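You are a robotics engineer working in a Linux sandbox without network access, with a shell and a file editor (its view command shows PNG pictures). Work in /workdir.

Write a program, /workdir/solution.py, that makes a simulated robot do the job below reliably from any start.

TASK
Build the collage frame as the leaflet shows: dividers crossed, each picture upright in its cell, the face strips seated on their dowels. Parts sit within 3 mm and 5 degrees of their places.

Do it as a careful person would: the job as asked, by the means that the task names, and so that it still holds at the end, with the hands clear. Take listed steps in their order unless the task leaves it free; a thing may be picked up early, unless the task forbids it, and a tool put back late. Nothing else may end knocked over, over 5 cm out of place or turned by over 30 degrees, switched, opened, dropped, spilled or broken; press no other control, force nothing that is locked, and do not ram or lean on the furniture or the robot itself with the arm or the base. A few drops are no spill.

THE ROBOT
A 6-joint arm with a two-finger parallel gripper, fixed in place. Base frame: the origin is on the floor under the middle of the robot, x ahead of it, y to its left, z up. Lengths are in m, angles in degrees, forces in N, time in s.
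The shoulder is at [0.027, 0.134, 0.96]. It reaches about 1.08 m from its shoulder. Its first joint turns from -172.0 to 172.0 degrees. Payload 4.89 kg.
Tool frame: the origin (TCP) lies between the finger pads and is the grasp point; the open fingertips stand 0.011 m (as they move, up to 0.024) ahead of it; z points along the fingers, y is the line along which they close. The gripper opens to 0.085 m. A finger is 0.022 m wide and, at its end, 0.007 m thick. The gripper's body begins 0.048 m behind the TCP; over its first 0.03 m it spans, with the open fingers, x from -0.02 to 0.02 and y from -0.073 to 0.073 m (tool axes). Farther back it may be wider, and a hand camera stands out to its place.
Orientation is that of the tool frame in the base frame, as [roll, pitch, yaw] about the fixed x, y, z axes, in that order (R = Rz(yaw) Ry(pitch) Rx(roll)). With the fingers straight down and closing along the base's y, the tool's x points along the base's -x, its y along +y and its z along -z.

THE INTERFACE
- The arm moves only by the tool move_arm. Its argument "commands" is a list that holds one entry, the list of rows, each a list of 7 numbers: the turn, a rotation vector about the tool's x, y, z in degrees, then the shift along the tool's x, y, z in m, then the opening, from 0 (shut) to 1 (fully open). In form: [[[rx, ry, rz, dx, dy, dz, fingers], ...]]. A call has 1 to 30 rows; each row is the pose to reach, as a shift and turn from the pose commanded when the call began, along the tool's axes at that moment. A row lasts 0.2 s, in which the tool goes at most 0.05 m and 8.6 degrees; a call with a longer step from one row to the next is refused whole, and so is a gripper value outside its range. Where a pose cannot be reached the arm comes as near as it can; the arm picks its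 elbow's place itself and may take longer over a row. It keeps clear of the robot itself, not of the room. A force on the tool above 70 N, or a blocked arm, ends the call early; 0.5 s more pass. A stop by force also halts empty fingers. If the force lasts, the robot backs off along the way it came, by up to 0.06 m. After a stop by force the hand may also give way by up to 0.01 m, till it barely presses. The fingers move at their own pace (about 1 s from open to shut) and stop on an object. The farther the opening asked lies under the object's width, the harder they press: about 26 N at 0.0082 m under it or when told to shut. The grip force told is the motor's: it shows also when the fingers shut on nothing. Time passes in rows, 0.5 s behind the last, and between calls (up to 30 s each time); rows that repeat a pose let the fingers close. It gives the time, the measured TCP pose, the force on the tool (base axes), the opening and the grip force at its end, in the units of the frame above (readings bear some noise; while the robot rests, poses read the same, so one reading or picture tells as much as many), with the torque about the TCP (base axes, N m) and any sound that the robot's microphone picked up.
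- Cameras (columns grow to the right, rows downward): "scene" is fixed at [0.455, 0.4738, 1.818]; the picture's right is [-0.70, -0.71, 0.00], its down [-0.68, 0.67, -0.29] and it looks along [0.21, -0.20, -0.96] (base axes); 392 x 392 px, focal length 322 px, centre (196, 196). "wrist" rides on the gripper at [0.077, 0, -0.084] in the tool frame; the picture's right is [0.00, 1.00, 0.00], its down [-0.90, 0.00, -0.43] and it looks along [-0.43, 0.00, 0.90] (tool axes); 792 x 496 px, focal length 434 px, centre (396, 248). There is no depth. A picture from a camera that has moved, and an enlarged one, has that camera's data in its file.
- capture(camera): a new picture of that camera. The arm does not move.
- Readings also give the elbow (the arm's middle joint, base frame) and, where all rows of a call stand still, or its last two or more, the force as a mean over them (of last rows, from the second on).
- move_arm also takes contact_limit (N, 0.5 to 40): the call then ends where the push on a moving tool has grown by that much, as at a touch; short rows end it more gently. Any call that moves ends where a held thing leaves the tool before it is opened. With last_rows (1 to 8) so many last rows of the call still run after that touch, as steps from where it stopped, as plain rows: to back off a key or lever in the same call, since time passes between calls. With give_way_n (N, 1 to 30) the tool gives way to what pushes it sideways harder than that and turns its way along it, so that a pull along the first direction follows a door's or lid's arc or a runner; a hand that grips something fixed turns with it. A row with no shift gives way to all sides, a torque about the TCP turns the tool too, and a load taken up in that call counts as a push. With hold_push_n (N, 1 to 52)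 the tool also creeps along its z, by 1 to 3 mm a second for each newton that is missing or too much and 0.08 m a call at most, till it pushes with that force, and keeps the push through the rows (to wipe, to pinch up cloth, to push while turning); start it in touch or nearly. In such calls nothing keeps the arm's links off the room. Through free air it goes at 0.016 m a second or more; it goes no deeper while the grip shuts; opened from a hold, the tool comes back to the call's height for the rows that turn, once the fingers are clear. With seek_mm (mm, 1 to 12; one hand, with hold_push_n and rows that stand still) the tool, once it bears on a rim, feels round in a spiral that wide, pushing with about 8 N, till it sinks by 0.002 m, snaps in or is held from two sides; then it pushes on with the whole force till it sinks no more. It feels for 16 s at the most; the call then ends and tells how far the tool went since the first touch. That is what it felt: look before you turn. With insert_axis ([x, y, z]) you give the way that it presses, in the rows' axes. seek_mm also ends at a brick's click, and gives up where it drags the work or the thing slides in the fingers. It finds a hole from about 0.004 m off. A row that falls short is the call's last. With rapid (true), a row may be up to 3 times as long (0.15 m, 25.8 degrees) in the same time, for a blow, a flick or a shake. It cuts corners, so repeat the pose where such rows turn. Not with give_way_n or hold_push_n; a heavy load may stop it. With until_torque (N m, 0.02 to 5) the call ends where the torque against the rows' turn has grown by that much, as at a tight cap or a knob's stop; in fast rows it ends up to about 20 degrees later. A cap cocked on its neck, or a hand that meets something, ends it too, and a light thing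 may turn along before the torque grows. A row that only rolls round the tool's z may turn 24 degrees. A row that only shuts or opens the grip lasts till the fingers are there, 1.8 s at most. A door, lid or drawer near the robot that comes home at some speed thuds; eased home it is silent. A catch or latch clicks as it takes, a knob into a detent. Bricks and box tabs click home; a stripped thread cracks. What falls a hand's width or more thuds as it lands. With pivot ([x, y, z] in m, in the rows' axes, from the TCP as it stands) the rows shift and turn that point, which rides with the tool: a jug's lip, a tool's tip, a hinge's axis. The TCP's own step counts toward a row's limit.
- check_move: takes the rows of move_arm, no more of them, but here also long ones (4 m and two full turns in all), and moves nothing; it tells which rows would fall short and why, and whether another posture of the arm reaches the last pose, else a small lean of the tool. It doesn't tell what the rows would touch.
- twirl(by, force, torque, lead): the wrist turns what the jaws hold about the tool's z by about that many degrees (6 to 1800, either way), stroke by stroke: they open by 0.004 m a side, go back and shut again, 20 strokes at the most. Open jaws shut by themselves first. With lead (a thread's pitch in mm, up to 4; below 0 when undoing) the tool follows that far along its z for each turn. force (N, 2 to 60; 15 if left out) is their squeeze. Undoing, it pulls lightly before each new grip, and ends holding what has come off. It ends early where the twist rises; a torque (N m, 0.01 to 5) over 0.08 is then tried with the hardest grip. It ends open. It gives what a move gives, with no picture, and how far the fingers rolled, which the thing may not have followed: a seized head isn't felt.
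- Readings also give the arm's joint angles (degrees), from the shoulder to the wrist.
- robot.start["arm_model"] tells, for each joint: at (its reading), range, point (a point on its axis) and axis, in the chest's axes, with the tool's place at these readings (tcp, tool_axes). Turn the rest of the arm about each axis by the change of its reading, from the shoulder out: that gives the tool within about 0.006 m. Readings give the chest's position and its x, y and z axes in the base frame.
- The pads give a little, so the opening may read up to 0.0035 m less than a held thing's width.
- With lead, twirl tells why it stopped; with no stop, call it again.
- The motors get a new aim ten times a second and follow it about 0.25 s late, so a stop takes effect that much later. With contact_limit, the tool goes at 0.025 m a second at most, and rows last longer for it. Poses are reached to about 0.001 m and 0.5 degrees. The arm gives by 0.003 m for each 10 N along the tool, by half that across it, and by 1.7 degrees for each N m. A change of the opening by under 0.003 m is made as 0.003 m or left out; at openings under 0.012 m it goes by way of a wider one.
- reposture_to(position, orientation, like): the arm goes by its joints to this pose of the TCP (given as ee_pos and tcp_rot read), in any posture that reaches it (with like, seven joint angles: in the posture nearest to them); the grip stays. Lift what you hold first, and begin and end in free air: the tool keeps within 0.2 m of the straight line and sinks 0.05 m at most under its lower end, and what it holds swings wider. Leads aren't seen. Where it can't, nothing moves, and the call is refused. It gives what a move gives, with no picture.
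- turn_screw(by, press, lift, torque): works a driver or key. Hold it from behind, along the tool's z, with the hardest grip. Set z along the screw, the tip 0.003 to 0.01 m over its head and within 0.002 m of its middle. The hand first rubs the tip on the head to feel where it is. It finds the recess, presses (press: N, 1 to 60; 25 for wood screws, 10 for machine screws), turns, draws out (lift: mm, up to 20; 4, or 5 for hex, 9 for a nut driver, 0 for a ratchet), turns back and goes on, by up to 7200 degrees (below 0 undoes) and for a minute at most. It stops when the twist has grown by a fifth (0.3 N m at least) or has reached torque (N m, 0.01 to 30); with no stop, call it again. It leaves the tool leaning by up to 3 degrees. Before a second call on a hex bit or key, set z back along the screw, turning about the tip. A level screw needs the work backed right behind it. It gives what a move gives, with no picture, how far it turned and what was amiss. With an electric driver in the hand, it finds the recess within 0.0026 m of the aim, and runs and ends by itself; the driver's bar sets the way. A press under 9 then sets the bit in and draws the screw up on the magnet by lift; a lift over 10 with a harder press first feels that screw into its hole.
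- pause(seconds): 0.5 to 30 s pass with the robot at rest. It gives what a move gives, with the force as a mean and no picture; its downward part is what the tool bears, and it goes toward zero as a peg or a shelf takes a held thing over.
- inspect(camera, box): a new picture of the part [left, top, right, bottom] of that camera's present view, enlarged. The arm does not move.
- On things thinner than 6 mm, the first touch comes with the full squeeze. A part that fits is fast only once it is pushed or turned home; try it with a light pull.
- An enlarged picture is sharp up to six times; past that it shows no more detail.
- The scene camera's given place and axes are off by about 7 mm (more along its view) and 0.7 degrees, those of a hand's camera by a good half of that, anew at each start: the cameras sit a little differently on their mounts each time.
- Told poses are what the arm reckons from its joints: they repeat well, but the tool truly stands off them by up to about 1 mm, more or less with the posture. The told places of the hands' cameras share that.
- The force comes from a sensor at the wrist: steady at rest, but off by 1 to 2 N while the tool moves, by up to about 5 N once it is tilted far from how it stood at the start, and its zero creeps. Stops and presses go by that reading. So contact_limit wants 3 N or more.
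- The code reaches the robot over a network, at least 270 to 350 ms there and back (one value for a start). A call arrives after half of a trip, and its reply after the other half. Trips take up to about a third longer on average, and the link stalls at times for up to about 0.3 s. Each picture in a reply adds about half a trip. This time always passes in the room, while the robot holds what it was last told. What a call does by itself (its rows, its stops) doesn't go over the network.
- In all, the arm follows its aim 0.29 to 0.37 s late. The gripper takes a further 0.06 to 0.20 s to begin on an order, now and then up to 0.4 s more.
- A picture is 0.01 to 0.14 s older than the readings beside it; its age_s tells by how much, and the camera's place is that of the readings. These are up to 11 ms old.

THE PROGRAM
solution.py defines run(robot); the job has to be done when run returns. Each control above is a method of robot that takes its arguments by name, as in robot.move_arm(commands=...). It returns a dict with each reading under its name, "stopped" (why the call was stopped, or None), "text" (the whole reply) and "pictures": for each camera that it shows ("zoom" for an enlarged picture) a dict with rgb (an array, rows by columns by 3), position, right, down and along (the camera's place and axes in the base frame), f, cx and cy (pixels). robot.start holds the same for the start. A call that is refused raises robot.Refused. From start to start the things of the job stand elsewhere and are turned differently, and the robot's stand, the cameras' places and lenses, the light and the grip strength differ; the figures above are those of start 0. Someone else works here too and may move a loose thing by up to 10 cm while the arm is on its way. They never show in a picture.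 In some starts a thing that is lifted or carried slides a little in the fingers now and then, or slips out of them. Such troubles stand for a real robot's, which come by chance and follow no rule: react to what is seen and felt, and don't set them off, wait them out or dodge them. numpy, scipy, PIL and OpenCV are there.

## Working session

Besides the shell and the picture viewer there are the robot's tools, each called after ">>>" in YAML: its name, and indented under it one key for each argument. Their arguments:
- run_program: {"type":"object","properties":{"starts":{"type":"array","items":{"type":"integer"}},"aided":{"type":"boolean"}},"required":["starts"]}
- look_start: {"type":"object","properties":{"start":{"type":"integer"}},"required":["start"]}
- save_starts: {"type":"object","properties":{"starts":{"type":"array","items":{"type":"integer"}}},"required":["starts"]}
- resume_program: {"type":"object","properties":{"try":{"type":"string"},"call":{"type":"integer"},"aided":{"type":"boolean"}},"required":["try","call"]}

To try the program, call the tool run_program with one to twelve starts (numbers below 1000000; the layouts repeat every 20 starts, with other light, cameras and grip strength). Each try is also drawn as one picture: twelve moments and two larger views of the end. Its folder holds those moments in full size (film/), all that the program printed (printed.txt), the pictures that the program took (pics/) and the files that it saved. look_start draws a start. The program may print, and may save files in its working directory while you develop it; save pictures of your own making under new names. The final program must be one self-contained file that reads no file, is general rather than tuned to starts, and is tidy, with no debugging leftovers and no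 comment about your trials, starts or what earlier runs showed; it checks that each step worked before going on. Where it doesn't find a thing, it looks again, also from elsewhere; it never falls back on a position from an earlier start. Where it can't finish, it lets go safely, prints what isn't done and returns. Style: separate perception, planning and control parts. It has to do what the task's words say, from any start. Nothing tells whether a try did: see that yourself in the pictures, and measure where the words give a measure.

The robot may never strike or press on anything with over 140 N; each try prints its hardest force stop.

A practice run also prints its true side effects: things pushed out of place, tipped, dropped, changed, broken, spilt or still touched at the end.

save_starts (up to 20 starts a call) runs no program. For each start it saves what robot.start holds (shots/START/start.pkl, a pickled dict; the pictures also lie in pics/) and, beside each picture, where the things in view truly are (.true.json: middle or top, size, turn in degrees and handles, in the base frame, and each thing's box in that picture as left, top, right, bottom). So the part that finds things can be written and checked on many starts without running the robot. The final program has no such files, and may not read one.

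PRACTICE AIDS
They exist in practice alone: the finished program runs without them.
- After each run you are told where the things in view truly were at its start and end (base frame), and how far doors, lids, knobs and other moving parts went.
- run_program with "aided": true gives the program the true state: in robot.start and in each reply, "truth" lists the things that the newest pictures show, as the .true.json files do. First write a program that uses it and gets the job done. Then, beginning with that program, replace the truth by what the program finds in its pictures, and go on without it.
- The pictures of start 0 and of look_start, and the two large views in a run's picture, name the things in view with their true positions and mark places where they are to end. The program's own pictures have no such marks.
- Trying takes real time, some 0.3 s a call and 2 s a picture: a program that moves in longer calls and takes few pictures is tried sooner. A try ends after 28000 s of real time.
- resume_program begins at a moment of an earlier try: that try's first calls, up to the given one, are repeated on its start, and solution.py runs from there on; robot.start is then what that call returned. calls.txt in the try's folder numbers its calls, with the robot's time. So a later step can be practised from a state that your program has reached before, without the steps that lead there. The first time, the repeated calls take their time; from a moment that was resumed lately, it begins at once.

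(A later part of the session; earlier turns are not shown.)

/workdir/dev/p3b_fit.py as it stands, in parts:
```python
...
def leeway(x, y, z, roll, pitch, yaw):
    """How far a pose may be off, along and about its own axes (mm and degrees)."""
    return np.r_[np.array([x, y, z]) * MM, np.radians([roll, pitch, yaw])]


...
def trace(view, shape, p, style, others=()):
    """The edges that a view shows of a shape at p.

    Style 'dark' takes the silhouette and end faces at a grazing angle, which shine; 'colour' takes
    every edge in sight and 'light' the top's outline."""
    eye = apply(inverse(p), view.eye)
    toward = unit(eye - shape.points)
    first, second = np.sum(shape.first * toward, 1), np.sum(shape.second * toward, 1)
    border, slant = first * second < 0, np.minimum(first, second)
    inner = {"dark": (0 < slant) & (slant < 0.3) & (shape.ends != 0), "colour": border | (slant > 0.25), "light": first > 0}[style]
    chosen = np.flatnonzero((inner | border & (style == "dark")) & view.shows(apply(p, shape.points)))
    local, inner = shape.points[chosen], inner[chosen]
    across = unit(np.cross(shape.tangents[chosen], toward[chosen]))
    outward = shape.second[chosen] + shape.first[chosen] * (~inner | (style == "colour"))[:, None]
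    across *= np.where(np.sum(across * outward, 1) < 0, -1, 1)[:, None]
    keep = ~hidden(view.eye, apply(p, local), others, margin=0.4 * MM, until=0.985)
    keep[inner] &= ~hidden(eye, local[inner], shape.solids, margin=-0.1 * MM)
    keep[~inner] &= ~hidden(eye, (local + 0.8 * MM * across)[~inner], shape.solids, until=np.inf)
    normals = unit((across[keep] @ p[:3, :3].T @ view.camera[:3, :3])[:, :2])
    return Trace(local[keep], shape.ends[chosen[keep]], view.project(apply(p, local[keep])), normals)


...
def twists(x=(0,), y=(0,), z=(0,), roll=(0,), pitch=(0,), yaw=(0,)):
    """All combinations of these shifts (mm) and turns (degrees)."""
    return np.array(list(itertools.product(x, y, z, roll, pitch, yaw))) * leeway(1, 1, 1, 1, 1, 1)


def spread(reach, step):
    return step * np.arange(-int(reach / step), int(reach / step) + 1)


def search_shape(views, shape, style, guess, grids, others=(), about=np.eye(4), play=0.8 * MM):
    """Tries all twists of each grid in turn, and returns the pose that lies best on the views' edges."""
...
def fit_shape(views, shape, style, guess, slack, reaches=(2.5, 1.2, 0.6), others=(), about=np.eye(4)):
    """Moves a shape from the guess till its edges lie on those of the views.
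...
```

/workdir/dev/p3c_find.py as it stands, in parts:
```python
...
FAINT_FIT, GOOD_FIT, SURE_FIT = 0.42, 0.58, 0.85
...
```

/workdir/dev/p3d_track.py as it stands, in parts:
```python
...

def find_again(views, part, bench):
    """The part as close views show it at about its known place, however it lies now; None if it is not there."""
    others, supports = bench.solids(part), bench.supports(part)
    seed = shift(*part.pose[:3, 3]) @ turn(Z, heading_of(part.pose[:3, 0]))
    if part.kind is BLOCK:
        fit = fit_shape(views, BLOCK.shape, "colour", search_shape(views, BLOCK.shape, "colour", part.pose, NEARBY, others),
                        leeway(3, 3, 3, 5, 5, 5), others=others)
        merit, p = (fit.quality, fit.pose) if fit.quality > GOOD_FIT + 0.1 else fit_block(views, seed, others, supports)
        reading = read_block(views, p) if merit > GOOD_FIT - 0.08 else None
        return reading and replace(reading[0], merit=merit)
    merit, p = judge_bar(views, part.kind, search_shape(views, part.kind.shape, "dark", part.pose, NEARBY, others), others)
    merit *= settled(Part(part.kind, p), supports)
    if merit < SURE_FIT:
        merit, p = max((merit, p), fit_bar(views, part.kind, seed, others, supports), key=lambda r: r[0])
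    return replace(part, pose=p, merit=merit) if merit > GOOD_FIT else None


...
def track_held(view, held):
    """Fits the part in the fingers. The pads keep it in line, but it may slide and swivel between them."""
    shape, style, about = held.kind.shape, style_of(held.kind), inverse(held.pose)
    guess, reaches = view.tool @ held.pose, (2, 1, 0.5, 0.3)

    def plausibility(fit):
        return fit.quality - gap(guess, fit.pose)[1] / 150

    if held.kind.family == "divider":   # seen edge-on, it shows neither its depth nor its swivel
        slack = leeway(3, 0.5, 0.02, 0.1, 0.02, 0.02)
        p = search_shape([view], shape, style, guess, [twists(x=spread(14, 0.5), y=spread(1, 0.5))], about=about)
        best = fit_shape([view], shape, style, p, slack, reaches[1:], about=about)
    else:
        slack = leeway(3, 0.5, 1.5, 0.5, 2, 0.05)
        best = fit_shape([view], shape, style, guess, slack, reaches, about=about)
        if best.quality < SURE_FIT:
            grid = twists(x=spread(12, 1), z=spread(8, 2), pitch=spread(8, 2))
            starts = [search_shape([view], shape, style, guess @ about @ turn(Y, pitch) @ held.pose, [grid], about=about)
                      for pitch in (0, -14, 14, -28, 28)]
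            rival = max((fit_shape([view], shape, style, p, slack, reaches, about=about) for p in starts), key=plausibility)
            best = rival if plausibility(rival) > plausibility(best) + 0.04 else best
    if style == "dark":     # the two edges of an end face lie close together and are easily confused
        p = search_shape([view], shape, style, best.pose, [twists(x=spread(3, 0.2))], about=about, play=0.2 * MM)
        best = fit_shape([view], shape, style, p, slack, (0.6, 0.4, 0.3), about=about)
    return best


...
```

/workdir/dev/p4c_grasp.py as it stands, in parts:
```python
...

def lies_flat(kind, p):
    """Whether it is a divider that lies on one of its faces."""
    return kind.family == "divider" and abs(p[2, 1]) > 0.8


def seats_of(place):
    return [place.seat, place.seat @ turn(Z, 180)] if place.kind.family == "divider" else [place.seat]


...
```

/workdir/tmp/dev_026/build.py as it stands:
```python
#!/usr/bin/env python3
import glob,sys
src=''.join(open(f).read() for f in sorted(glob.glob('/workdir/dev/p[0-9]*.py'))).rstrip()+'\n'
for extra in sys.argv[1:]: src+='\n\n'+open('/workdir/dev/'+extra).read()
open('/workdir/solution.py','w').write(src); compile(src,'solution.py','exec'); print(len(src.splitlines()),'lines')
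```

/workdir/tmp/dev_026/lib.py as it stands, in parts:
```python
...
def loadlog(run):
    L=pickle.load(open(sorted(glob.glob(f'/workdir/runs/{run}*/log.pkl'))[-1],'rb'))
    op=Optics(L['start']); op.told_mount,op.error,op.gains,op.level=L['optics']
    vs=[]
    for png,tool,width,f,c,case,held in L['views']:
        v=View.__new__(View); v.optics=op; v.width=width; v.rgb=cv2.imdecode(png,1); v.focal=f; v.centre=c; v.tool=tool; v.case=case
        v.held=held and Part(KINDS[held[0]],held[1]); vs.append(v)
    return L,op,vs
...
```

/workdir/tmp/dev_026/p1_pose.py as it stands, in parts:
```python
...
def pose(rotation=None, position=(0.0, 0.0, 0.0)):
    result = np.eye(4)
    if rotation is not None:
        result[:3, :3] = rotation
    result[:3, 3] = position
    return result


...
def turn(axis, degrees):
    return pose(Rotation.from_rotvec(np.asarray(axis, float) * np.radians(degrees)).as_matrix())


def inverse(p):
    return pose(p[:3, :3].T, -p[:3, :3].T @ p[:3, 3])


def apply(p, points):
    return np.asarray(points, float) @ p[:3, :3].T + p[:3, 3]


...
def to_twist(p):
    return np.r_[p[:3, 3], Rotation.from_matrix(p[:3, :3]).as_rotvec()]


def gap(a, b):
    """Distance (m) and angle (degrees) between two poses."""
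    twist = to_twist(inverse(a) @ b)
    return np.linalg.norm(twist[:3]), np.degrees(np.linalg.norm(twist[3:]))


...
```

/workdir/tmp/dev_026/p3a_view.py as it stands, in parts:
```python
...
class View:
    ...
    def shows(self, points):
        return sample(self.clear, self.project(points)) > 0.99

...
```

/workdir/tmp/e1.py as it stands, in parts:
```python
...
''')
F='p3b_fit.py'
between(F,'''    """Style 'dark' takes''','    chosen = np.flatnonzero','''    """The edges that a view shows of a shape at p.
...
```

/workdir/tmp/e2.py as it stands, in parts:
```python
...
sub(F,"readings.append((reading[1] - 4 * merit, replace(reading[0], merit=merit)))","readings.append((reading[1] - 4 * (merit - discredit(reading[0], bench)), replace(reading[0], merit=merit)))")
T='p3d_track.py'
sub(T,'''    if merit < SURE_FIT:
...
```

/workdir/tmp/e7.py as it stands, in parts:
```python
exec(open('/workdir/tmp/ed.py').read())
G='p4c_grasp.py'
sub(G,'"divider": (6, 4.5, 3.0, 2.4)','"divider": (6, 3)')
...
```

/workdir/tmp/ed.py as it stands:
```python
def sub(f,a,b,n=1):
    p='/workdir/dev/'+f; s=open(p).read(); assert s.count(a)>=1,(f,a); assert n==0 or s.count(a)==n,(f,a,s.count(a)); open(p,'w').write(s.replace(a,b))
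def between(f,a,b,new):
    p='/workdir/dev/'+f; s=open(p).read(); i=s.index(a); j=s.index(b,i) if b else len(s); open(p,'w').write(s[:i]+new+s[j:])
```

View /workdir/tmp/a.png

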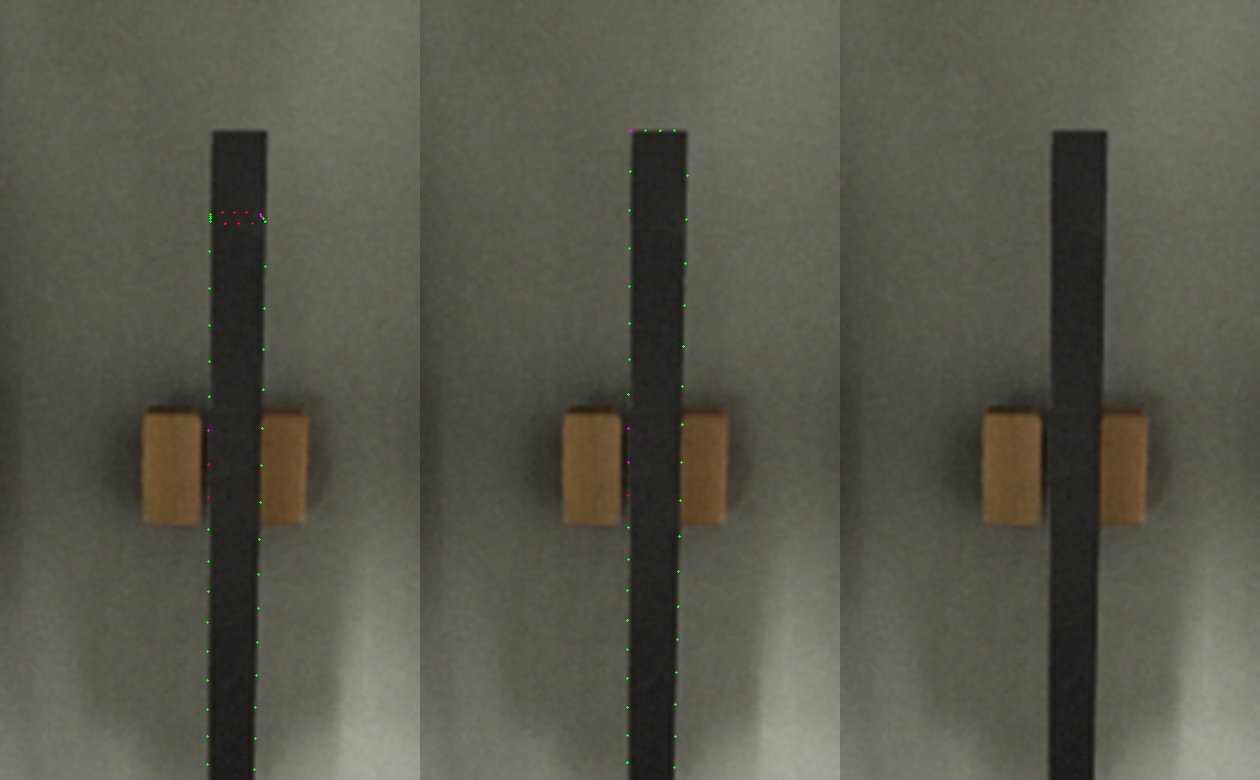

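```bash
cd /workdir && cat dev/t_held.py; python3 - <<'E'
exec(open('/workdir/tmp/ed.py').read())
sub('p3b_fit.py','''    chosen = np.flatnonzero((inner | border & (style == "dark")) & view.shows(apply(p, shape.points)))
''','''    end_on = np.abs(np.sum(shape.tangents * toward, 1)) > 0.98
    chosen = np.flatnonzero((inner | border & (style == "dark")) & ~end_on & view.shows(apply(p, shape.points)))
''')
between('p3d_track.py','''    guess, reaches = view.tool @ held.pose, (2, 1, 0.5, 0.3)''','''    if style == "dark":     # the two''','''    guess, reaches = view.tool @ held.pose, (2, 1, 0.5, 0.3)
    if held.kind.family == "divider":   # seen edge-on, it shows neither its depth nor its swivel
        slack, grid, pitches = leeway(3, 0.5, 0.02, 0.1, 0.02, 0.02), twists(x=spread(14, 0.5), y=spread(1, 0.5)), (0,)
    else:
        slack, grid = leeway(3, 0.5, 1.5, 0.5, 2, 0.05), twists(x=spread(12, 1), z=spread(8, 2), pitch=spread(8, 2))
        pitches = (0, -14, 14, -28, 28)

    def plausibility(fit):
        return fit.quality - gap(guess, fit.pose)[1] / 150

    best = fit_shape([view], shape, style, guess, slack, reaches, about=about)
    if best.quality < SURE_FIT:
        starts = [search_shape([view], shape, style, guess @ about @ turn(Y, pitch) @ held.pose, [grid], about=about)
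                  for pitch in pitches]
        rival = max((fit_shape([view], shape, style, p, slack, reaches, about=about) for p in starts), key=plausibility)
        best = rival if plausibility(rival) > plausibility(best) + 0.04 else best
''')
between('p4c_grasp.py','def lies_flat','def seats_of','')
sub('p3d_track.py','''def find_again(''','''def lies_flat(kind, p):
    """Whether it is a divider that lies on one of its faces."""
    return kind.family == "divider" and abs(p[2, 1]) > 0.8


def find_again(''')
sub('p3d_track.py','''    return replace(part, pose=p, merit=merit) if merit > GOOD_FIT else None''','''    if lies_flat(part.kind, p) and abs(p[2, 2]) < 0.26:     # a slight roll of its narrow face hardly shows
        p = p @ turn(X, np.degrees(np.arctan(p[2, 2] / p[2, 1])))
    return replace(part, pose=p, merit=merit) if merit > GOOD_FIT else None''')
E
cat > tmp/t_h2.py <<'E'
exec(open('/workdir/dev/lib.py').read())
import re
for r in ('028_start36','028_start58','028_start32','028_start55'):
    L,op,vs=loadlog(r); out={}
    for e in L['events']:
        m=re.search(r'held v(\d+) q([\d.]+) (\[.*?\])',e)
        if m:
            v=vs[int(m[1])]; fit=track_held(v,v.held); t=to_twist(inverse(v.tool)@fit.pose@inverse(v.held.pose)); t=np.r_[t[:3]*1e3,np.degrees(t[3:])]
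            d=t-np.array(eval(m[3])); out.setdefault(v.held.kind.family,[]).append(np.r_[d,fit.quality-float(m[2])])
            if abs(d[0])>.4: print(r,m[1],v.held.kind.name,t.round(2),m[3],round(fit.quality,2),m[2])
    for k,a in out.items(): print(r,k,len(a),np.median(a,0).round(2),np.std(a,0).round(2))
E
python3 tmp/t_h2.py
```

```text
exec(open('/workdir/dev/lib.py').read())
import re
run=sys.argv[1]; L,op,V=loadlog(run); R={}
prev=None
for e in L['events']:
    m=re.search(r'held v(\d+) .* at (\[.*?\]) TRUE d(\[.*?\]) dyaw (\S+) tilt (\d+)',e)
    if not m: continue
    v=V[int(m[1])]; true=apply(v.case,np.array(eval(m[2]))*MM)+np.array(eval(m[3]))*MM
    if v.held.kind.family=='divider': continue
    f=track_held(v,v.held); c=apply(f.pose,[0,0,-.0045 if v.held.kind.family=='strip' else 0])
    R.setdefault(v.held.kind.name,[]).append(np.r_[(true-c)@v.tool[:3,:3]*1e3,int(m[5])-lean_of(f.pose[:3,2]),f.quality])
for k,r in R.items(): print(k,len(r),'mean',np.mean(r,0).round(2),'sd',np.std(r,0).round(2))
if len(sys.argv)>2: print(np.round(R['long face strip'],1))
028_start36 25 long divider [-0.77  0.15  0.   -0.01 -0.   -0.  ] [-6.81, 0.15, 0.0, -0.01, -0.0, 0.0] 0.84 0.68
028_start36 48 long divider [-0.12  0.15  0.   -0.02 -0.   -0.  ] [-0.53, 0.16, 0.0, -0.01, -0.0, -0.0] 0.89 0.78
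028_start36 divider 21 [ 0.01 -0.01  0.    0.   -0.   -0.   -0.01] [1.28 0.01 0.   0.   0.   0.   0.04]
028_start36 block 4 [-0. -0.  0.  0.  0. -0.  0.] [0. 0. 0. 0. 0. 0. 0.]
028_start58 141 short face strip [ 0.9   0.37 -1.59  0.02 -2.   -0.  ] [0.42, 0.31, -0.5, -0.04, -0.35, 0.01] 0.85 0.83
028_start58 divider 8 [ 0. -0.  0. -0. -0. -0.  0.] [0. 0. 0. 0. 0. 0. 0.]
028_start58 block 18 [ 0. -0. -0.  0. -0.  0.  0.] [0. 0. 0. 0. 0. 0. 0.]
028_start58 strip 10 [-0.  0. -0. -0. -0. -0. -0.] [0.15 0.02 0.34 0.03 0.51 0.01 0.03]
028_start32 divider 8 [ 0.21  0.01  0.    0.   -0.    0.    0.  ] [0.11 0.12 0.   0.   0.   0.   0.06]
028_start32 block 18 [ 0. -0.  0.  0.  0.  0. -0.] [0. 0. 0. 0. 0. 0. 0.]
028_start32 strip 9 [ 0.   -0.   -0.01 -0.   -0.    0.   -0.  ] [0.01 0.   0.02 0.01 0.03 0.   0.01]
028_start55 divider 9 [-0.  0.  0.  0. -0. -0.  0.] [0. 0. 0. 0. 0. 0. 0.]
028_start55 block 20 [-0.  0.  0.  0.  0.  0.  0.] [0. 0. 0. 0. 0. 0. 0.]
028_start55 strip 8 [ 0.    0.   -0.01 -0.   -0.    0.   -0.01] [0.03 0.   0.01 0.01 0.02 0.   0.01]
```

```bash
cd /workdir && python3 dev/build.py d_log.py && python3 -c "import solution" && (timeout 500 python3 dev/t_plan.py 12 3 11 2>&1 | tail -20); cat dev/t_find.py | head -30
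```

```text
2159 lines
12 short divider lean 90 [ 0.0221  0.4417 -0.0272] detour None t 0.6
   slide [-0.0005  0.014   0.    ] t 0.3
12 short divider lean 90 [ 0.0216  0.4557 -0.0272] detour (np.float64(2.2), array([0.   , 0.061, 0.002]), 90, 0) t 0.3
12 short divider edge 0.0 [ 0.5839 -0.081   0.9596] t 0.0
12 orange picture lean 15 [ 0.1372 -0.2725 -0.0125] detour None t 0.7
   slide None t 0.0
3 long face strip lean 93 [ 0.0547  0.4591 -0.0139] detour (np.float64(0.0), array([0.    , 0.356 , 0.0071]), 24, 66) t 0.2
11 long face strip lean 177 [-0.0342  0.4738 -0.0211] detour (np.float64(4.5), array([0.    , 0.332 , 0.0092]), 115, 65) t 1.2
11 long face strip lean 90 [-0.      0.332   0.0059] detour (np.float64(0.0), array([-0.    ,  0.332 ,  0.0063]), 32, 58) t 0.7
exec(open('/workdir/dev/lib.py').read())
def truths(o):
    T={}
    for t in o['start']['truth']+o['truth']:
        if any(k in t['name'] for k in ('divider','strip','picture block')) and not any(t['name']==u['name'] and np.linalg.norm(np.subtract(t['centre'],u['centre']))<.01 for u in T.values()): T[len(T)]=t
    return list(T.values())
def one(s):
    t0=time.time();o,op,rough,case,cal,sv=load(s); b=Bench(case); out=[]
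    find_bars(sv+cal,b,GOOD_FIT); t1=time.time(); find_blocks(sv+cal,b,GOOD_FIT-.08); t2=time.time()
    T=truths(o); errs=[]
    B=[t for t in o['start']['truth'] if t['name']=='picture block']
    for p in b.loose:
        c=apply(p.pose,[0,0,-.0045 if p.kind.family=='strip' else 0])
        t=min(T,key=lambda t:np.linalg.norm(c-t['centre'])); e=(c-t['centre'])*1e3
        per=180 if p.kind.family=='divider' else 360
        dy=(heading_of(p.pose[:3,0])-t['yaw']+per/2)%per-per/2; dt=lean_of(p.pose[:3,2])-t['tilt']
        bad=np.abs(e).max()>3 or abs(dy)>2.5 or abs(dt)>5 or (p.kind.family!='block' and t['name']!=p.name)
        if p.picture and len(B)==9 and (t not in B or B.index(t)!=PICTURES.index(p.picture)): bad=True
        errs.append(np.linalg.norm(e))
        if p.kind is SHORT_STRIP and abs(abs(e[1])-68)<3 and abs(dy)<1 and abs(dt)<3: bad=False
        if bad: out.append(f"   {p.name} m{p.merit:.2f} {t['name']} {t['centre']} tilt{t['tilt']} e{e.round(1)} dyaw {dy:.1f} dtilt {dt:.1f}")
    for t in T:
        if not any(np.linalg.norm(p.pose[:3,3]-t['centre'])<.012 for p in b.loose): out.append(f"   MISSED {t['name']} {t['centre']} {t['tilt']}")
    return '\n'.join([f"{s} n={len(b.loose)} rough={rough is not None} med {np.median(errs):.1f} minmerit {[round(float(min([p.merit for p in b.loose if p.kind.family==f]+[9])),2) for f in ('strip','divider','block')]} t {t1-t0:.0f} {t2-t1:.0f}"]+out)
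if __name__=='__main__':
    from multiprocessing import Pool
    cv2.setNumThreads(1)
    for r in Pool(2).imap(one,map(int,sys.argv[1:])): print(r,flush=True)
```

>>> run_program:
  starts: [41,43,44,46,47,48,49,51]
  aided: true

```text
start 41: the program ran to its end; ended at 1538 s after 682 calls; force stops 0; side effects: none; picture: runs/029_start41/film.png
truly, at the start (base frame, m): long divider middle [0.757, 0.074, 0.756], turned 0.0 degrees; long divider middle [0.635, 0.218, 0.756], turned -90.0 degrees; short divider middle [0.665, 0.498, 0.756], turned -90.0 degrees; short divider middle [0.63, 0.498, 0.756], turned -90.0 degrees; picture block middle [0.706, -0.069, 0.758], turned 122.0 degrees; picture block middle [0.919, 0.029, 0.758], turned 177.0 degrees; picture block middle [0.616, -0.014, 0.758], turned -149.0 degrees; picture block middle [0.953, -0.188, 0.756], turned 23.0 degrees; picture block middle [0.701, -0.216, 0.757], turned -105.0 degrees; picture block middle [0.838, -0.011, 0.758], turned -84.0 degrees; picture block middle [0.902, -0.067, 0.758], turned -94.0 degrees; picture block middle [0.607, -0.156, 0.756], turned 78.0 degrees; picture block middle [0.812, -0.087, 0.758], turned 148.0 degrees; long face strip middle [0.815, 0.406, 0.764], turned 0.0 degrees; short face strip middle [0.815, 0.474, 0.764], turned 0.0 degrees; long face strip middle [0.812, 0.625, 0.764], turned 173.0 degrees
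truly, at the end (base frame, m): long divider middle [0.791, 0.218, 0.762], turned 90.0 degrees; long divider middle [0.84, 0.218, 0.762], turned -90.0 degrees; short divider middle [0.815, 0.249, 0.762], turned 180.0 degrees; short divider middle [0.815, 0.188, 0.762], turned 180.0 degrees; picture block middle [0.864, 0.279, 0.764], turned -90.0 degrees; picture block middle [0.865, 0.218, 0.764], turned -90.0 degrees; picture block middle [0.865, 0.157, 0.764], turned -90.0 degrees; picture block middle [0.816, 0.279, 0.764], turned -90.0 degrees; picture block middle [0.816, 0.218, 0.764], turned -90.0 degrees; picture block middle [0.815, 0.157, 0.764], turned -90.0 degrees; picture block middle [0.766, 0.279, 0.764], turned -90.0 degrees; picture block middle [0.767, 0.219, 0.764], turned -90.0 degrees; picture block middle [0.767, 0.157, 0.764], turned -90.0 degrees; long face strip middle [0.902, 0.218, 0.773], turned 90.0 degrees; short face strip middle [0.815, 0.323, 0.773], turned 180.0 degrees; long face strip middle [0.728, 0.218, 0.773], turned -90.0 degrees
short divider: the part slipped out of the fingers
purple picture: the part slipped out of the fingers
purple picture: the fingers met something on their way to the purple picture
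purple picture: the fingers met something on their way to the purple picture
purple picture: the fingers met something on their way to the purple picture
purple picture: the fingers met something on their way to the purple picture
pink picture: the pink picture is not seated
The frame is built.
filled 17 mishaps 7 real 1472

start 43: the program did not end by itself; ended at 665 s after 308 calls; force stops 0; side effects: collage yellow is still touched; picture: runs/029_start43/film.png
truly, at the start (base frame, m): long divider middle [0.475, 0.068, 0.756], turned -90.0 degrees; long divider middle [0.435, 0.068, 0.756], turned -90.0 degrees; short divider middle [0.465, 0.348, 0.756], turned -90.0 degrees; short divider middle [0.434, 0.453, 0.756], turned -95.0 degrees; picture block middle [0.739, -0.23, 0.758], turned 68.0 degrees; picture block middle [0.728, -0.132, 0.758], turned -66.0 degrees; picture block middle [0.468, -0.07, 0.758], turned -11.0 degrees; picture block middle [0.621, -0.306, 0.758], turned -171.0 degrees; picture block middle [0.408, -0.147, 0.756], turned 173.0 degrees; picture block middle [0.553, -0.105, 0.758], turned 102.0 degrees; picture block middle [0.708, -0.316, 0.758], turned 36.0 degrees; picture block middle [0.406, -0.279, 0.756], turned -173.0 degrees; picture block middle [0.58, -0.217, 0.758], turned -90.0 degrees; long face strip middle [0.615, 0.256, 0.764], turned 0.0 degrees; short face strip middle [0.615, 0.324, 0.764], turned 0.0 degrees; long face strip middle [0.669, 0.522, 0.755], turned 177.0 degrees
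truly, at the end (base frame, m): long divider middle [0.59, 0.068, 0.762], turned -90.0 degrees; long divider middle [0.64, 0.068, 0.762], turned -90.0 degrees; short divider middle [0.615, 0.037, 0.762], turned -180.0 degrees; short divider middle [0.615, 0.098, 0.762], turned 180.0 degrees; picture block middle [0.665, 0.13, 0.764], turned -90.0 degrees; picture block middle [0.665, 0.068, 0.764], turned -90.0 degrees; picture block middle [0.665, 0.007, 0.764], turned -90.0 degrees; picture block middle [0.615, 0.13, 0.785], turned -90.0 degrees; picture block middle [0.408, -0.147, 0.756], turned 173.0 degrees; picture block middle [0.553, -0.105, 0.758], turned 102.0 degrees; picture block middle [0.708, -0.316, 0.758], turned 36.0 degrees; long face strip middle [0.615, 0.256, 0.764], turned 0.0 degrees; short face strip middle [0.615, 0.324, 0.764], turned 0.0 degrees; long face strip middle [0.669, 0.522, 0.755], turned 177.0 degrees; short face strip middle [0.615, 0.392, 0.764], turned 0.0 degrees; collage case middle [0.625, 0.068, 0.759], turned -90.0 degrees
green picture: the green picture has moved

start 44: the program ran to its end; ended at 1408 s after 602 calls; force stops 0; side effects: none; picture: runs/029_start44/film.png
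truly, at the start (base frame, m): long divider middle [0.525, 0.218, 0.756], turned -90.0 degrees; long divider middle [0.485, 0.218, 0.756], turned -90.0 degrees; short divider middle [0.515, 0.498, 0.756], turned -90.0 degrees; short divider middle [0.48, 0.498, 0.756], turned -90.0 degrees; picture block middle [0.458, -0.065, 0.756], turned -114.0 degrees; picture block middle [0.734, -0.067, 0.758], turned 165.0 degrees; picture block middle [0.561, -0.046, 0.758], turned 106.0 degrees; picture block middle [0.808, -0.169, 0.755], turned -121.0 degrees; picture block middle [0.492, -0.142, 0.758], turned -173.0 degrees; picture block middle [0.628, 0.05, 0.758], turned -27.0 degrees; picture block middle [0.64, -0.08, 0.758], turned 161.0 degrees; picture block middle [0.656, -0.162, 0.758], turned 122.0 degrees; picture block middle [0.521, -0.222, 0.756], turned 137.0 degrees; long face strip middle [0.665, 0.406, 0.764], turned 0.0 degrees; short face strip middle [0.665, 0.474, 0.764], turned 0.0 degrees; long face strip middle [0.648, 0.657, 0.761], turned -29.0 degrees
truly, at the end (base frame, m): long divider middle [0.64, 0.218, 0.762], turned -90.0 degrees; long divider middle [0.69, 0.218, 0.762], turned -90.0 degrees; short divider middle [0.665, 0.187, 0.762], turned -180.0 degrees; short divider middle [0.665, 0.249, 0.762], turned -180.0 degrees; picture block middle [0.714, 0.28, 0.764], turned -90.0 degrees; picture block middle [0.714, 0.218, 0.764], turned -90.0 degrees; picture block middle [0.715, 0.157, 0.764], turned -90.0 degrees; picture block middle [0.666, 0.279, 0.764], turned -90.0 degrees; picture block middle [0.664, 0.218, 0.764], turned -90.0 degrees; picture block middle [0.664, 0.157, 0.764], turned -90.0 degrees; picture block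 middle [0.616, 0.28, 0.764], turned -90.0 degrees; picture block middle [0.615, 0.218, 0.764], turned -91.0 degrees; picture block middle [0.615, 0.157, 0.764], turned -90.0 degrees; long face strip middle [0.578, 0.218, 0.773], turned -90.0 degrees; short face strip middle [0.665, 0.323, 0.773], turned -180.0 degrees; long face strip middle [0.752, 0.218, 0.773], turned 90.0 degrees
green picture: the part slipped out of the fingers
yellow picture: the part slipped out of the fingers
pink picture: the pink picture has moved
long face strip: the part slipped out of the fingers
The frame is built.
filled 17 mishaps 4 real 1395

start 46: the program ran to its end; ended at 1443 s after 610 calls; force stops 0; side effects: none; picture: runs/029_start46/film.png
truly, at the start (base frame, m): long divider middle [0.575, 0.268, 0.756], turned -90.0 degrees; long divider middle [0.64, 0.407, 0.756], turned -180.0 degrees; short divider middle [0.565, 0.548, 0.756], turned -90.0 degrees; short divider middle [0.53, 0.548, 0.756], turned -90.0 degrees; picture block middle [0.521, 0.103, 0.758], turned 159.0 degrees; picture block middle [0.68, -0.076, 0.758], turned 2.0 degrees; picture block middle [0.508, -0.075, 0.757], turned 59.0 degrees; picture block middle [0.829, -0.129, 0.758], turned -50.0 degrees; picture block middle [0.655, 0.068, 0.758], turned 117.0 degrees; picture block middle [0.843, -0.036, 0.758], turned 132.0 degrees; picture block middle [0.638, -0.166, 0.757], turned 127.0 degrees; picture block middle [0.52, 0.011, 0.758], turned 71.0 degrees; picture block middle [0.61, -0.01, 0.758], turned 175.0 degrees; long face strip middle [0.715, 0.456, 0.764], turned 0.0 degrees; short face strip middle [0.715, 0.524, 0.764], turned 0.0 degrees; long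 face strip middle [0.715, 0.66, 0.764], turned 0.0 degrees
truly, at the end (base frame, m): long divider middle [0.74, 0.268, 0.762], turned -90.0 degrees; long divider middle [0.691, 0.268, 0.762], turned -90.0 degrees; short divider middle [0.716, 0.299, 0.762], turned -180.0 degrees; short divider middle [0.716, 0.237, 0.762], turned -180.0 degrees; picture block middle [0.765, 0.329, 0.764], turned -90.0 degrees; picture block middle [0.765, 0.268, 0.764], turned -90.0 degrees; picture block middle [0.766, 0.207, 0.764], turned -90.0 degrees; picture block middle [0.715, 0.329, 0.764], turned -90.0 degrees; picture block middle [0.716, 0.268, 0.764], turned -90.0 degrees; picture block middle [0.716, 0.207, 0.764], turned -90.0 degrees; picture block middle [0.667, 0.33, 0.764], turned -90.0 degrees; picture block middle [0.667, 0.269, 0.764], turned -90.0 degrees; picture block middle [0.667, 0.206, 0.764], turned -90.0 degrees; long face strip middle [0.803, 0.268, 0.773], turned 90.0 degrees; short face strip middle [0.716, 0.163, 0.773], turned 0.0 degrees; long face strip middle [0.629, 0.268, 0.773], turned -90.0 degrees
long divider: the long divider is not seated
The frame is built.
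filled 17 mishaps 1 real 1463

start 47: the program ran to its end; ended at 1348 s after 599 calls; force stops 0; side effects: none; picture: runs/029_start47/film.png
truly, at the start (base frame, m): long divider middle [0.625, 0.118, 0.756], turned -90.0 degrees; long divider middle [0.585, 0.118, 0.756], turned -90.0 degrees; short divider middle [0.615, 0.398, 0.756], turned -90.0 degrees; short divider middle [0.58, 0.398, 0.756], turned -90.0 degrees; picture block middle [0.711, -0.163, 0.758], turned 6.0 degrees; picture block middle [0.89, -0.21, 0.758], turned 139.0 degrees; picture block middle [0.809, -0.058, 0.758], turned -127.0 degrees; picture block middle [0.559, -0.255, 0.757], turned 139.0 degrees; picture block middle [0.688, -0.267, 0.758], turned -84.0 degrees; picture block middle [0.801, -0.16, 0.758], turned -138.0 degrees; picture block middle [0.576, -0.11, 0.758], turned -74.0 degrees; picture block middle [0.888, -0.066, 0.758], turned -92.0 degrees; picture block middle [0.834, -0.309, 0.758], turned 154.0 degrees; long face strip middle [0.765, 0.306, 0.764], turned 0.0 degrees; short face strip middle [0.765, 0.374, 0.764], turned 0.0 degrees; long face strip middle [0.771, 0.54, 0.764], turned 11.0 degrees
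truly, at the end (base frame, m): long divider middle [0.741, 0.118, 0.762], turned -90.0 degrees; long divider middle [0.79, 0.118, 0.762], turned -90.0 degrees; short divider middle [0.765, 0.148, 0.762], turned 180.0 degrees; short divider middle [0.765, 0.087, 0.762], turned 180.0 degrees; picture block middle [0.815, 0.178, 0.764], turned -90.0 degrees; picture block middle [0.814, 0.118, 0.764], turned -90.0 degrees; picture block middle [0.814, 0.056, 0.764], turned -91.0 degrees; picture block middle [0.765, 0.179, 0.764], turned -90.0 degrees; picture block middle [0.766, 0.118, 0.764], turned -90.0 degrees; picture block middle [0.765, 0.056, 0.764], turned -90.0 degrees; picture block middle [0.717, 0.179, 0.764], turned -90.0 degrees; picture block middle [0.715, 0.118, 0.764], turned -90.0 degrees; picture block middle [0.716, 0.056, 0.764], turned -91.0 degrees; long face strip middle [0.852, 0.117, 0.773], turned 90.0 degrees; short face strip middle [0.765, 0.013, 0.773], turned 0.0 degrees; long face strip middle [0.678, 0.118, 0.773], turned -90.0 degrees
long divider: the long divider did not meet the rim
The frame is built.
filled 17 mishaps 1 real 1387

start 48: the program ran to its end; ended at 1325 s after 584 calls; force stops 0; side effects: none; picture: runs/029_start48/film.png
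truly, at the start (base frame, m): long divider middle [0.675, 0.118, 0.756], turned -90.0 degrees; long divider middle [0.635, 0.118, 0.756], turned -90.0 degrees; short divider middle [0.665, 0.398, 0.756], turned -90.0 degrees; short divider middle [0.619, 0.346, 0.756], turned 76.0 degrees; picture block middle [0.6, -0.241, 0.754], turned 94.0 degrees; picture block middle [0.619, -0.077, 0.758], turned 57.0 degrees; picture block middle [0.69, -0.167, 0.758], turned -90.0 degrees; picture block middle [0.831, -0.285, 0.758], turned 140.0 degrees; picture block middle [0.69, -0.262, 0.758], turned -90.0 degrees; picture block middle [0.95, -0.195, 0.757], turned 76.0 degrees; picture block middle [0.786, -0.167, 0.758], turned 125.0 degrees; picture block middle [0.804, -0.075, 0.758], turned -21.0 degrees; picture block middle [0.905, -0.094, 0.758], turned 19.0 degrees; long face strip middle [0.815, 0.306, 0.764], turned 0.0 degrees; short face strip middle [0.815, 0.374, 0.764], turned 0.0 degrees; long face strip middle [0.815, 0.51, 0.764], turned 0.0 degrees
truly, at the end (base frame, m): long divider middle [0.791, 0.119, 0.762], turned -90.0 degrees; long divider middle [0.84, 0.119, 0.762], turned -90.0 degrees; short divider middle [0.815, 0.088, 0.762], turned 180.0 degrees; short divider middle [0.815, 0.149, 0.762], turned 0.0 degrees; picture block middle [0.865, 0.179, 0.764], turned -90.0 degrees; picture block middle [0.864, 0.119, 0.764], turned -89.0 degrees; picture block middle [0.864, 0.057, 0.764], turned -90.0 degrees; picture block middle [0.815, 0.18, 0.764], turned -90.0 degrees; picture block middle [0.816, 0.118, 0.764], turned -90.0 degrees; picture block middle [0.815, 0.057, 0.764], turned -90.0 degrees; picture block middle [0.767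, 0.18, 0.764], turned -90.0 degrees; picture block middle [0.767, 0.118, 0.764], turned -90.0 degrees; picture block middle [0.766, 0.058, 0.764], turned -90.0 degrees; long face strip middle [0.902, 0.118, 0.773], turned 90.0 degrees; short face strip middle [0.815, 0.014, 0.773], turned 0.0 degrees; long face strip middle [0.728, 0.119, 0.773], turned -90.0 degrees
blue picture: the part slipped out of the fingers
The frame is built.
filled 17 mishaps 1 real 1354

start 49: the program ran to its end; ended at 1171 s after 532 calls; force stops 0; side effects: none; picture: runs/029_start49/film.png
truly, at the start (base frame, m): long divider middle [0.475, 0.118, 0.756], turned -90.0 degrees; long divider middle [0.401, 0.133, 0.747], turned 88.0 degrees; short divider middle [0.465, 0.398, 0.756], turned -90.0 degrees; short divider middle [0.406, 0.512, 0.754], turned -109.0 degrees; picture block middle [0.711, -0.246, 0.758], turned -13.0 degrees; picture block middle [0.751, -0.167, 0.757], turned -116.0 degrees; picture block middle [0.578, -0.183, 0.758], turned -93.0 degrees; picture block middle [0.691, -0.326, 0.755], turned -104.0 degrees; picture block middle [0.411, -0.227, 0.757], turned -62.0 degrees; picture block middle [0.55, -0.085, 0.758], turned 20.0 degrees; picture block middle [0.595, -0.278, 0.758], turned 141.0 degrees; picture block middle [0.424, -0.076, 0.758], turned 168.0 degrees; picture block middle [0.497, -0.298, 0.758], turned -62.0 degrees; long face strip middle [0.615, 0.306, 0.764], turned 0.0 degrees; short face strip middle [0.615, 0.374, 0.764], turned 0.0 degrees; long face strip middle [0.589, 0.557, 0.758], turned -162.0 degrees
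truly, at the end (base frame, m): long divider middle [0.64, 0.118, 0.762], turned -90.0 degrees; long divider middle [0.59, 0.118, 0.762], turned -90.0 degrees; short divider middle [0.615, 0.087, 0.762], turned -180.0 degrees; short divider middle [0.615, 0.148, 0.762], turned -180.0 degrees; picture block middle [0.665, 0.18, 0.764], turned -90.0 degrees; picture block middle [0.665, 0.118, 0.764], turned -90.0 degrees; picture block middle [0.664, 0.057, 0.764], turned -90.0 degrees; picture block middle [0.615, 0.179, 0.764], turned -90.0 degrees; picture block middle [0.615, 0.118, 0.764], turned -90.0 degrees; picture block middle [0.615, 0.057, 0.764], turned -90.0 degrees; picture block middle [0.565, 0.18, 0.764], turned -90.0 degrees; picture block middle [0.565, 0.118, 0.764], turned -90.0 degrees; picture block middle [0.565, 0.056, 0.764], turned -90.0 degrees; long face strip middle [0.702, 0.118, 0.773], turned 90.0 degrees; short face strip middle [0.615, 0.013, 0.773], turned 0.0 degrees; long face strip middle [0.528, 0.117, 0.773], turned -90.0 degrees
The frame is built.
filled 17 mishaps 0 real 1245

start 51: the program ran to its end; ended at 1314 s after 563 calls; force stops 0; side effects: none; picture: runs/029_start51/film.png
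truly, at the start (base frame, m): long divider middle [0.758, 0.362, 0.756], turned -175.0 degrees; long divider middle [0.56, 0.314, 0.756], turned 91.0 degrees; short divider middle [0.565, 0.498, 0.756], turned -90.0 degrees; short divider middle [0.53, 0.498, 0.756], turned -90.0 degrees; picture block middle [0.86, -0.106, 0.755], turned -11.0 degrees; picture block middle [0.765, -0.095, 0.758], turned -64.0 degrees; picture block middle [0.535, -0.227, 0.755], turned 102.0 degrees; picture block middle [0.765, -0.202, 0.758], turned 45.0 degrees; picture block middle [0.656, -0.224, 0.755], turned -4.0 degrees; picture block middle [0.601, -0.08, 0.758], turned -2.0 degrees; picture block middle [0.685, 0.019, 0.758], turned -168.0 degrees; picture block middle [0.506, 0.061, 0.756], turned 179.0 degrees; picture block middle [0.518, -0.016, 0.758], turned -143.0 degrees; long face strip middle [0.715, 0.406, 0.764], turned 0.0 degrees; short face strip middle [0.715, 0.474, 0.764], turned 0.0 degrees; long face strip middle [0.681, 0.692, 0.753], turned 0.0 degrees
truly, at the end (base frame, m): long divider middle [0.691, 0.218, 0.762], turned 90.0 degrees; long divider middle [0.74, 0.218, 0.762], turned -90.0 degrees; short divider middle [0.715, 0.187, 0.762], turned -180.0 degrees; short divider middle [0.715, 0.249, 0.762], turned -180.0 degrees; picture block middle [0.765, 0.279, 0.764], turned -90.0 degrees; picture block middle [0.765, 0.218, 0.764], turned -90.0 degrees; picture block middle [0.765, 0.156, 0.764], turned -90.0 degrees; picture block middle [0.715, 0.279, 0.764], turned -90.0 degrees; picture block middle [0.716, 0.218, 0.764], turned -90.0 degrees; picture block middle [0.716, 0.157, 0.764], turned -90.0 degrees; picture block middle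 [0.666, 0.279, 0.764], turned -90.0 degrees; picture block middle [0.665, 0.217, 0.764], turned -90.0 degrees; picture block middle [0.665, 0.157, 0.764], turned -90.0 degrees; long face strip middle [0.802, 0.218, 0.773], turned 90.0 degrees; short face strip middle [0.715, 0.113, 0.773], turned 0.0 degrees; long face strip middle [0.628, 0.218, 0.773], turned -90.0 degrees
The frame is built.
filled 17 mishaps 0 real 1348
```

```bash
cd /workdir; ls runs/029_start43; cat runs/029_start43/printed.txt; tail -5 runs/029_start43/calls.txt | cut -c1-300; tail -12 runs/029_start43/events.txt | cut -c1-220; ls -la --time-style=full-iso runs/029_start43/ runs/029_start41/ | cut -c24-
```

```text
calls.txt
events.txt
film
film.png
pics
printed.txt
solution.py
green picture: the green picture has moved
304 648.2 s capture
305 650.5 s move_arm
306 653.7 s move_arm
307 656.9 s move_arm
308 665.3 s move_arm
[284 608s]   height 4.4
[291 621s]   case v95 [-0.18, -0.11, 0.09, -0.01, -0.01, 0.04]
[291 621s]   seat v95 q0.68 [-0.48, -0.0, 0.16, 0.82, -0.26, -0.07] TRUE d[0.5, -0.4, -0.1] dyaw 0.1 tilt 0/0.8
[291 621s]   height 0.6
[291 621s] SEATED green picture
[296 630s]  again yellow picture [97, 98] ('yellow picture', 0.93, [6.5, -374.57, -10.5, 0.29, -3.61, -170.54], 'TRUE d[-0.4, 0.3, -0.4] dyaw -0.4 tilt 0/2.4')
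[296 630s] PICK yellow picture cost 0.0 open 72 [0.0, 0.0, 21.97, 0.0, 0.0, 90.0]
[299 634s]   lying v99 q0.91 [0.05, -0.41, -0.0, -0.12, -0.0, 0.04]
[300 638s]   feel False [-0.2, -0.4, 0.0] [0.5, 0.5, 0.8]
[303 643s]   held v100 q0.94 [-0.8, 0.16, 0.17, -0.03, 2.9, 0.0] w56.1 at [6.32, -373.96, 14.18] TRUE d[-0.2, -0.3, -0.1] dyaw -0.3 tilt 0/0.5
[305 648s]   held v101 q0.93 [0.57, -0.07, 0.61, 0.06, -1.11, -0.0] w56.1 at [-1.11, 61.77, 24.95] TRUE d[-0.2, -0.1, 0.0] dyaw -0.0 tilt 0/0.8
[305 648s]   case v101 [-0.26, 0.28, -0.27, 0.01, -0.07, 0.07]


nt      4096 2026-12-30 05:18:32.951641964 +0000 .
nt      4096 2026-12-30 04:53:35.071600433 +0000 ..
nt     14214 1970-01-01 00:00:00.000000000 +0000 calls.txt
nt     25774 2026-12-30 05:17:59.553262531 +0000 events.txt
nt      4096 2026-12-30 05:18:32.891641963 +0000 film
nt   1284597 1970-01-01 00:00:00.000000000 +0000 film.png
nt 105897640 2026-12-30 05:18:05.347641199 +0000 log.pkl
nt     20480 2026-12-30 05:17:59.380885168 +0000 pics
nt       506 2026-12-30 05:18:05.347641199 +0000 printed.txt
nt    111619 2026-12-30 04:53:32.507820882 +0000 solution.py



nt    4096 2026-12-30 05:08:13.051624776 +0000 .
nt    4096 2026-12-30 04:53:35.071600433 +0000 ..
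nt    6204 1970-01-01 00:00:00.000000000 +0000 calls.txt
nt    9884 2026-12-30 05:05:45.731620692 +0000 events.txt
nt    4096 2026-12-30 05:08:13.015624775 +0000 film
nt 1241033 1970-01-01 00:00:00.000000000 +0000 film.png
nt   12288 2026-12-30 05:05:45.661767075 +0000 pics
nt      43 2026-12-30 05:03:40.217905210 +0000 printed.txt
nt  111619 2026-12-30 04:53:34.690446725 +0000 solution.py
```

```bash
cd /workdir && free -m; cat /sys/fs/cgroup/memory.max /sys/fs/cgroup/memory.peak /sys/fs/cgroup/memory.events 2>/dev/null; df -h /workdir /tmp | cat; du -sh runs tmp; dmesg 2>/dev/null | tail -5; sed -n '268,308p' runs/029_start43/calls.txt | tr '\n' ';'; ps aux --sort=-rss | head -5 | cut -c1-200
```

```text
               total        used        free      shared  buff/cache   available
Mem:            3984         294        3773          13          83        3690
Swap:              0           0           0
Filesystem      Size  Used Avail Use% Mounted on
/dev/vda        252G  7.2G   74G   9% /
/dev/vda        252G  7.2G   74G   9% /
5.8G	runs
3.7M	tmp
268 576.6 s move_arm;269 576.9 s capture;270 579.7 s move_arm;271 580.0 s capture;272 584.1 s move_arm;273 586.5 s move_arm;274 586.8 s capture;275 590.3 s move_arm;276 592.9 s move_arm;277 595.0 s move_arm;278 595.4 s capture;279 599.6 s move_arm;280 599.9 s capture;281 602.3 s move_arm;282 605.5 s move_arm;283 608.4 s move_arm;284 610.2 s move_arm;285 612.1 s move_arm;286 614.7 s move_arm;287 618.5 s move_arm;288 618.9 s capture;289 621.4 s move_arm;290 621.7 s capture;291 623.5 s move_arm;292 627.3 s move_arm;293 627.6 s capture;294 630.2 s move_arm;295 630.5 s capture;296 632.4 s move_arm;297 634.4 s move_arm;298 634.7 s capture;299 638.1 s move_arm;300 640.8 s move_arm;301 643.0 s move_arm;302 643.3 s capture;303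 647.9 s move_arm;304 648.2 s capture;305 650.5 s move_arm;306 653.7 s move_arm;307 656.9 s move_arm;308 665.3 s move_arm;USER       PID %CPU %MEM    VSZ   RSS TTY      STAT START   TIME COMMAND
root         1  0.3  0.3  66520 13816 ?        S<Ll Dec29   1:51 /process_api --firecracker-init --addr 0.0.0.0:2024 --max-ws-buffer-size 32768 --block-local-connections --log-vsock-port 5002 --contro
agent     7666  0.0  0.1   7112  4220 ?        R    06:18   0:00 ps aux --sort=-rss
agent      435  0.0  0.0   6016  3484 ?        Ss   Dec29   0:00 bash /dev/fd/3
```

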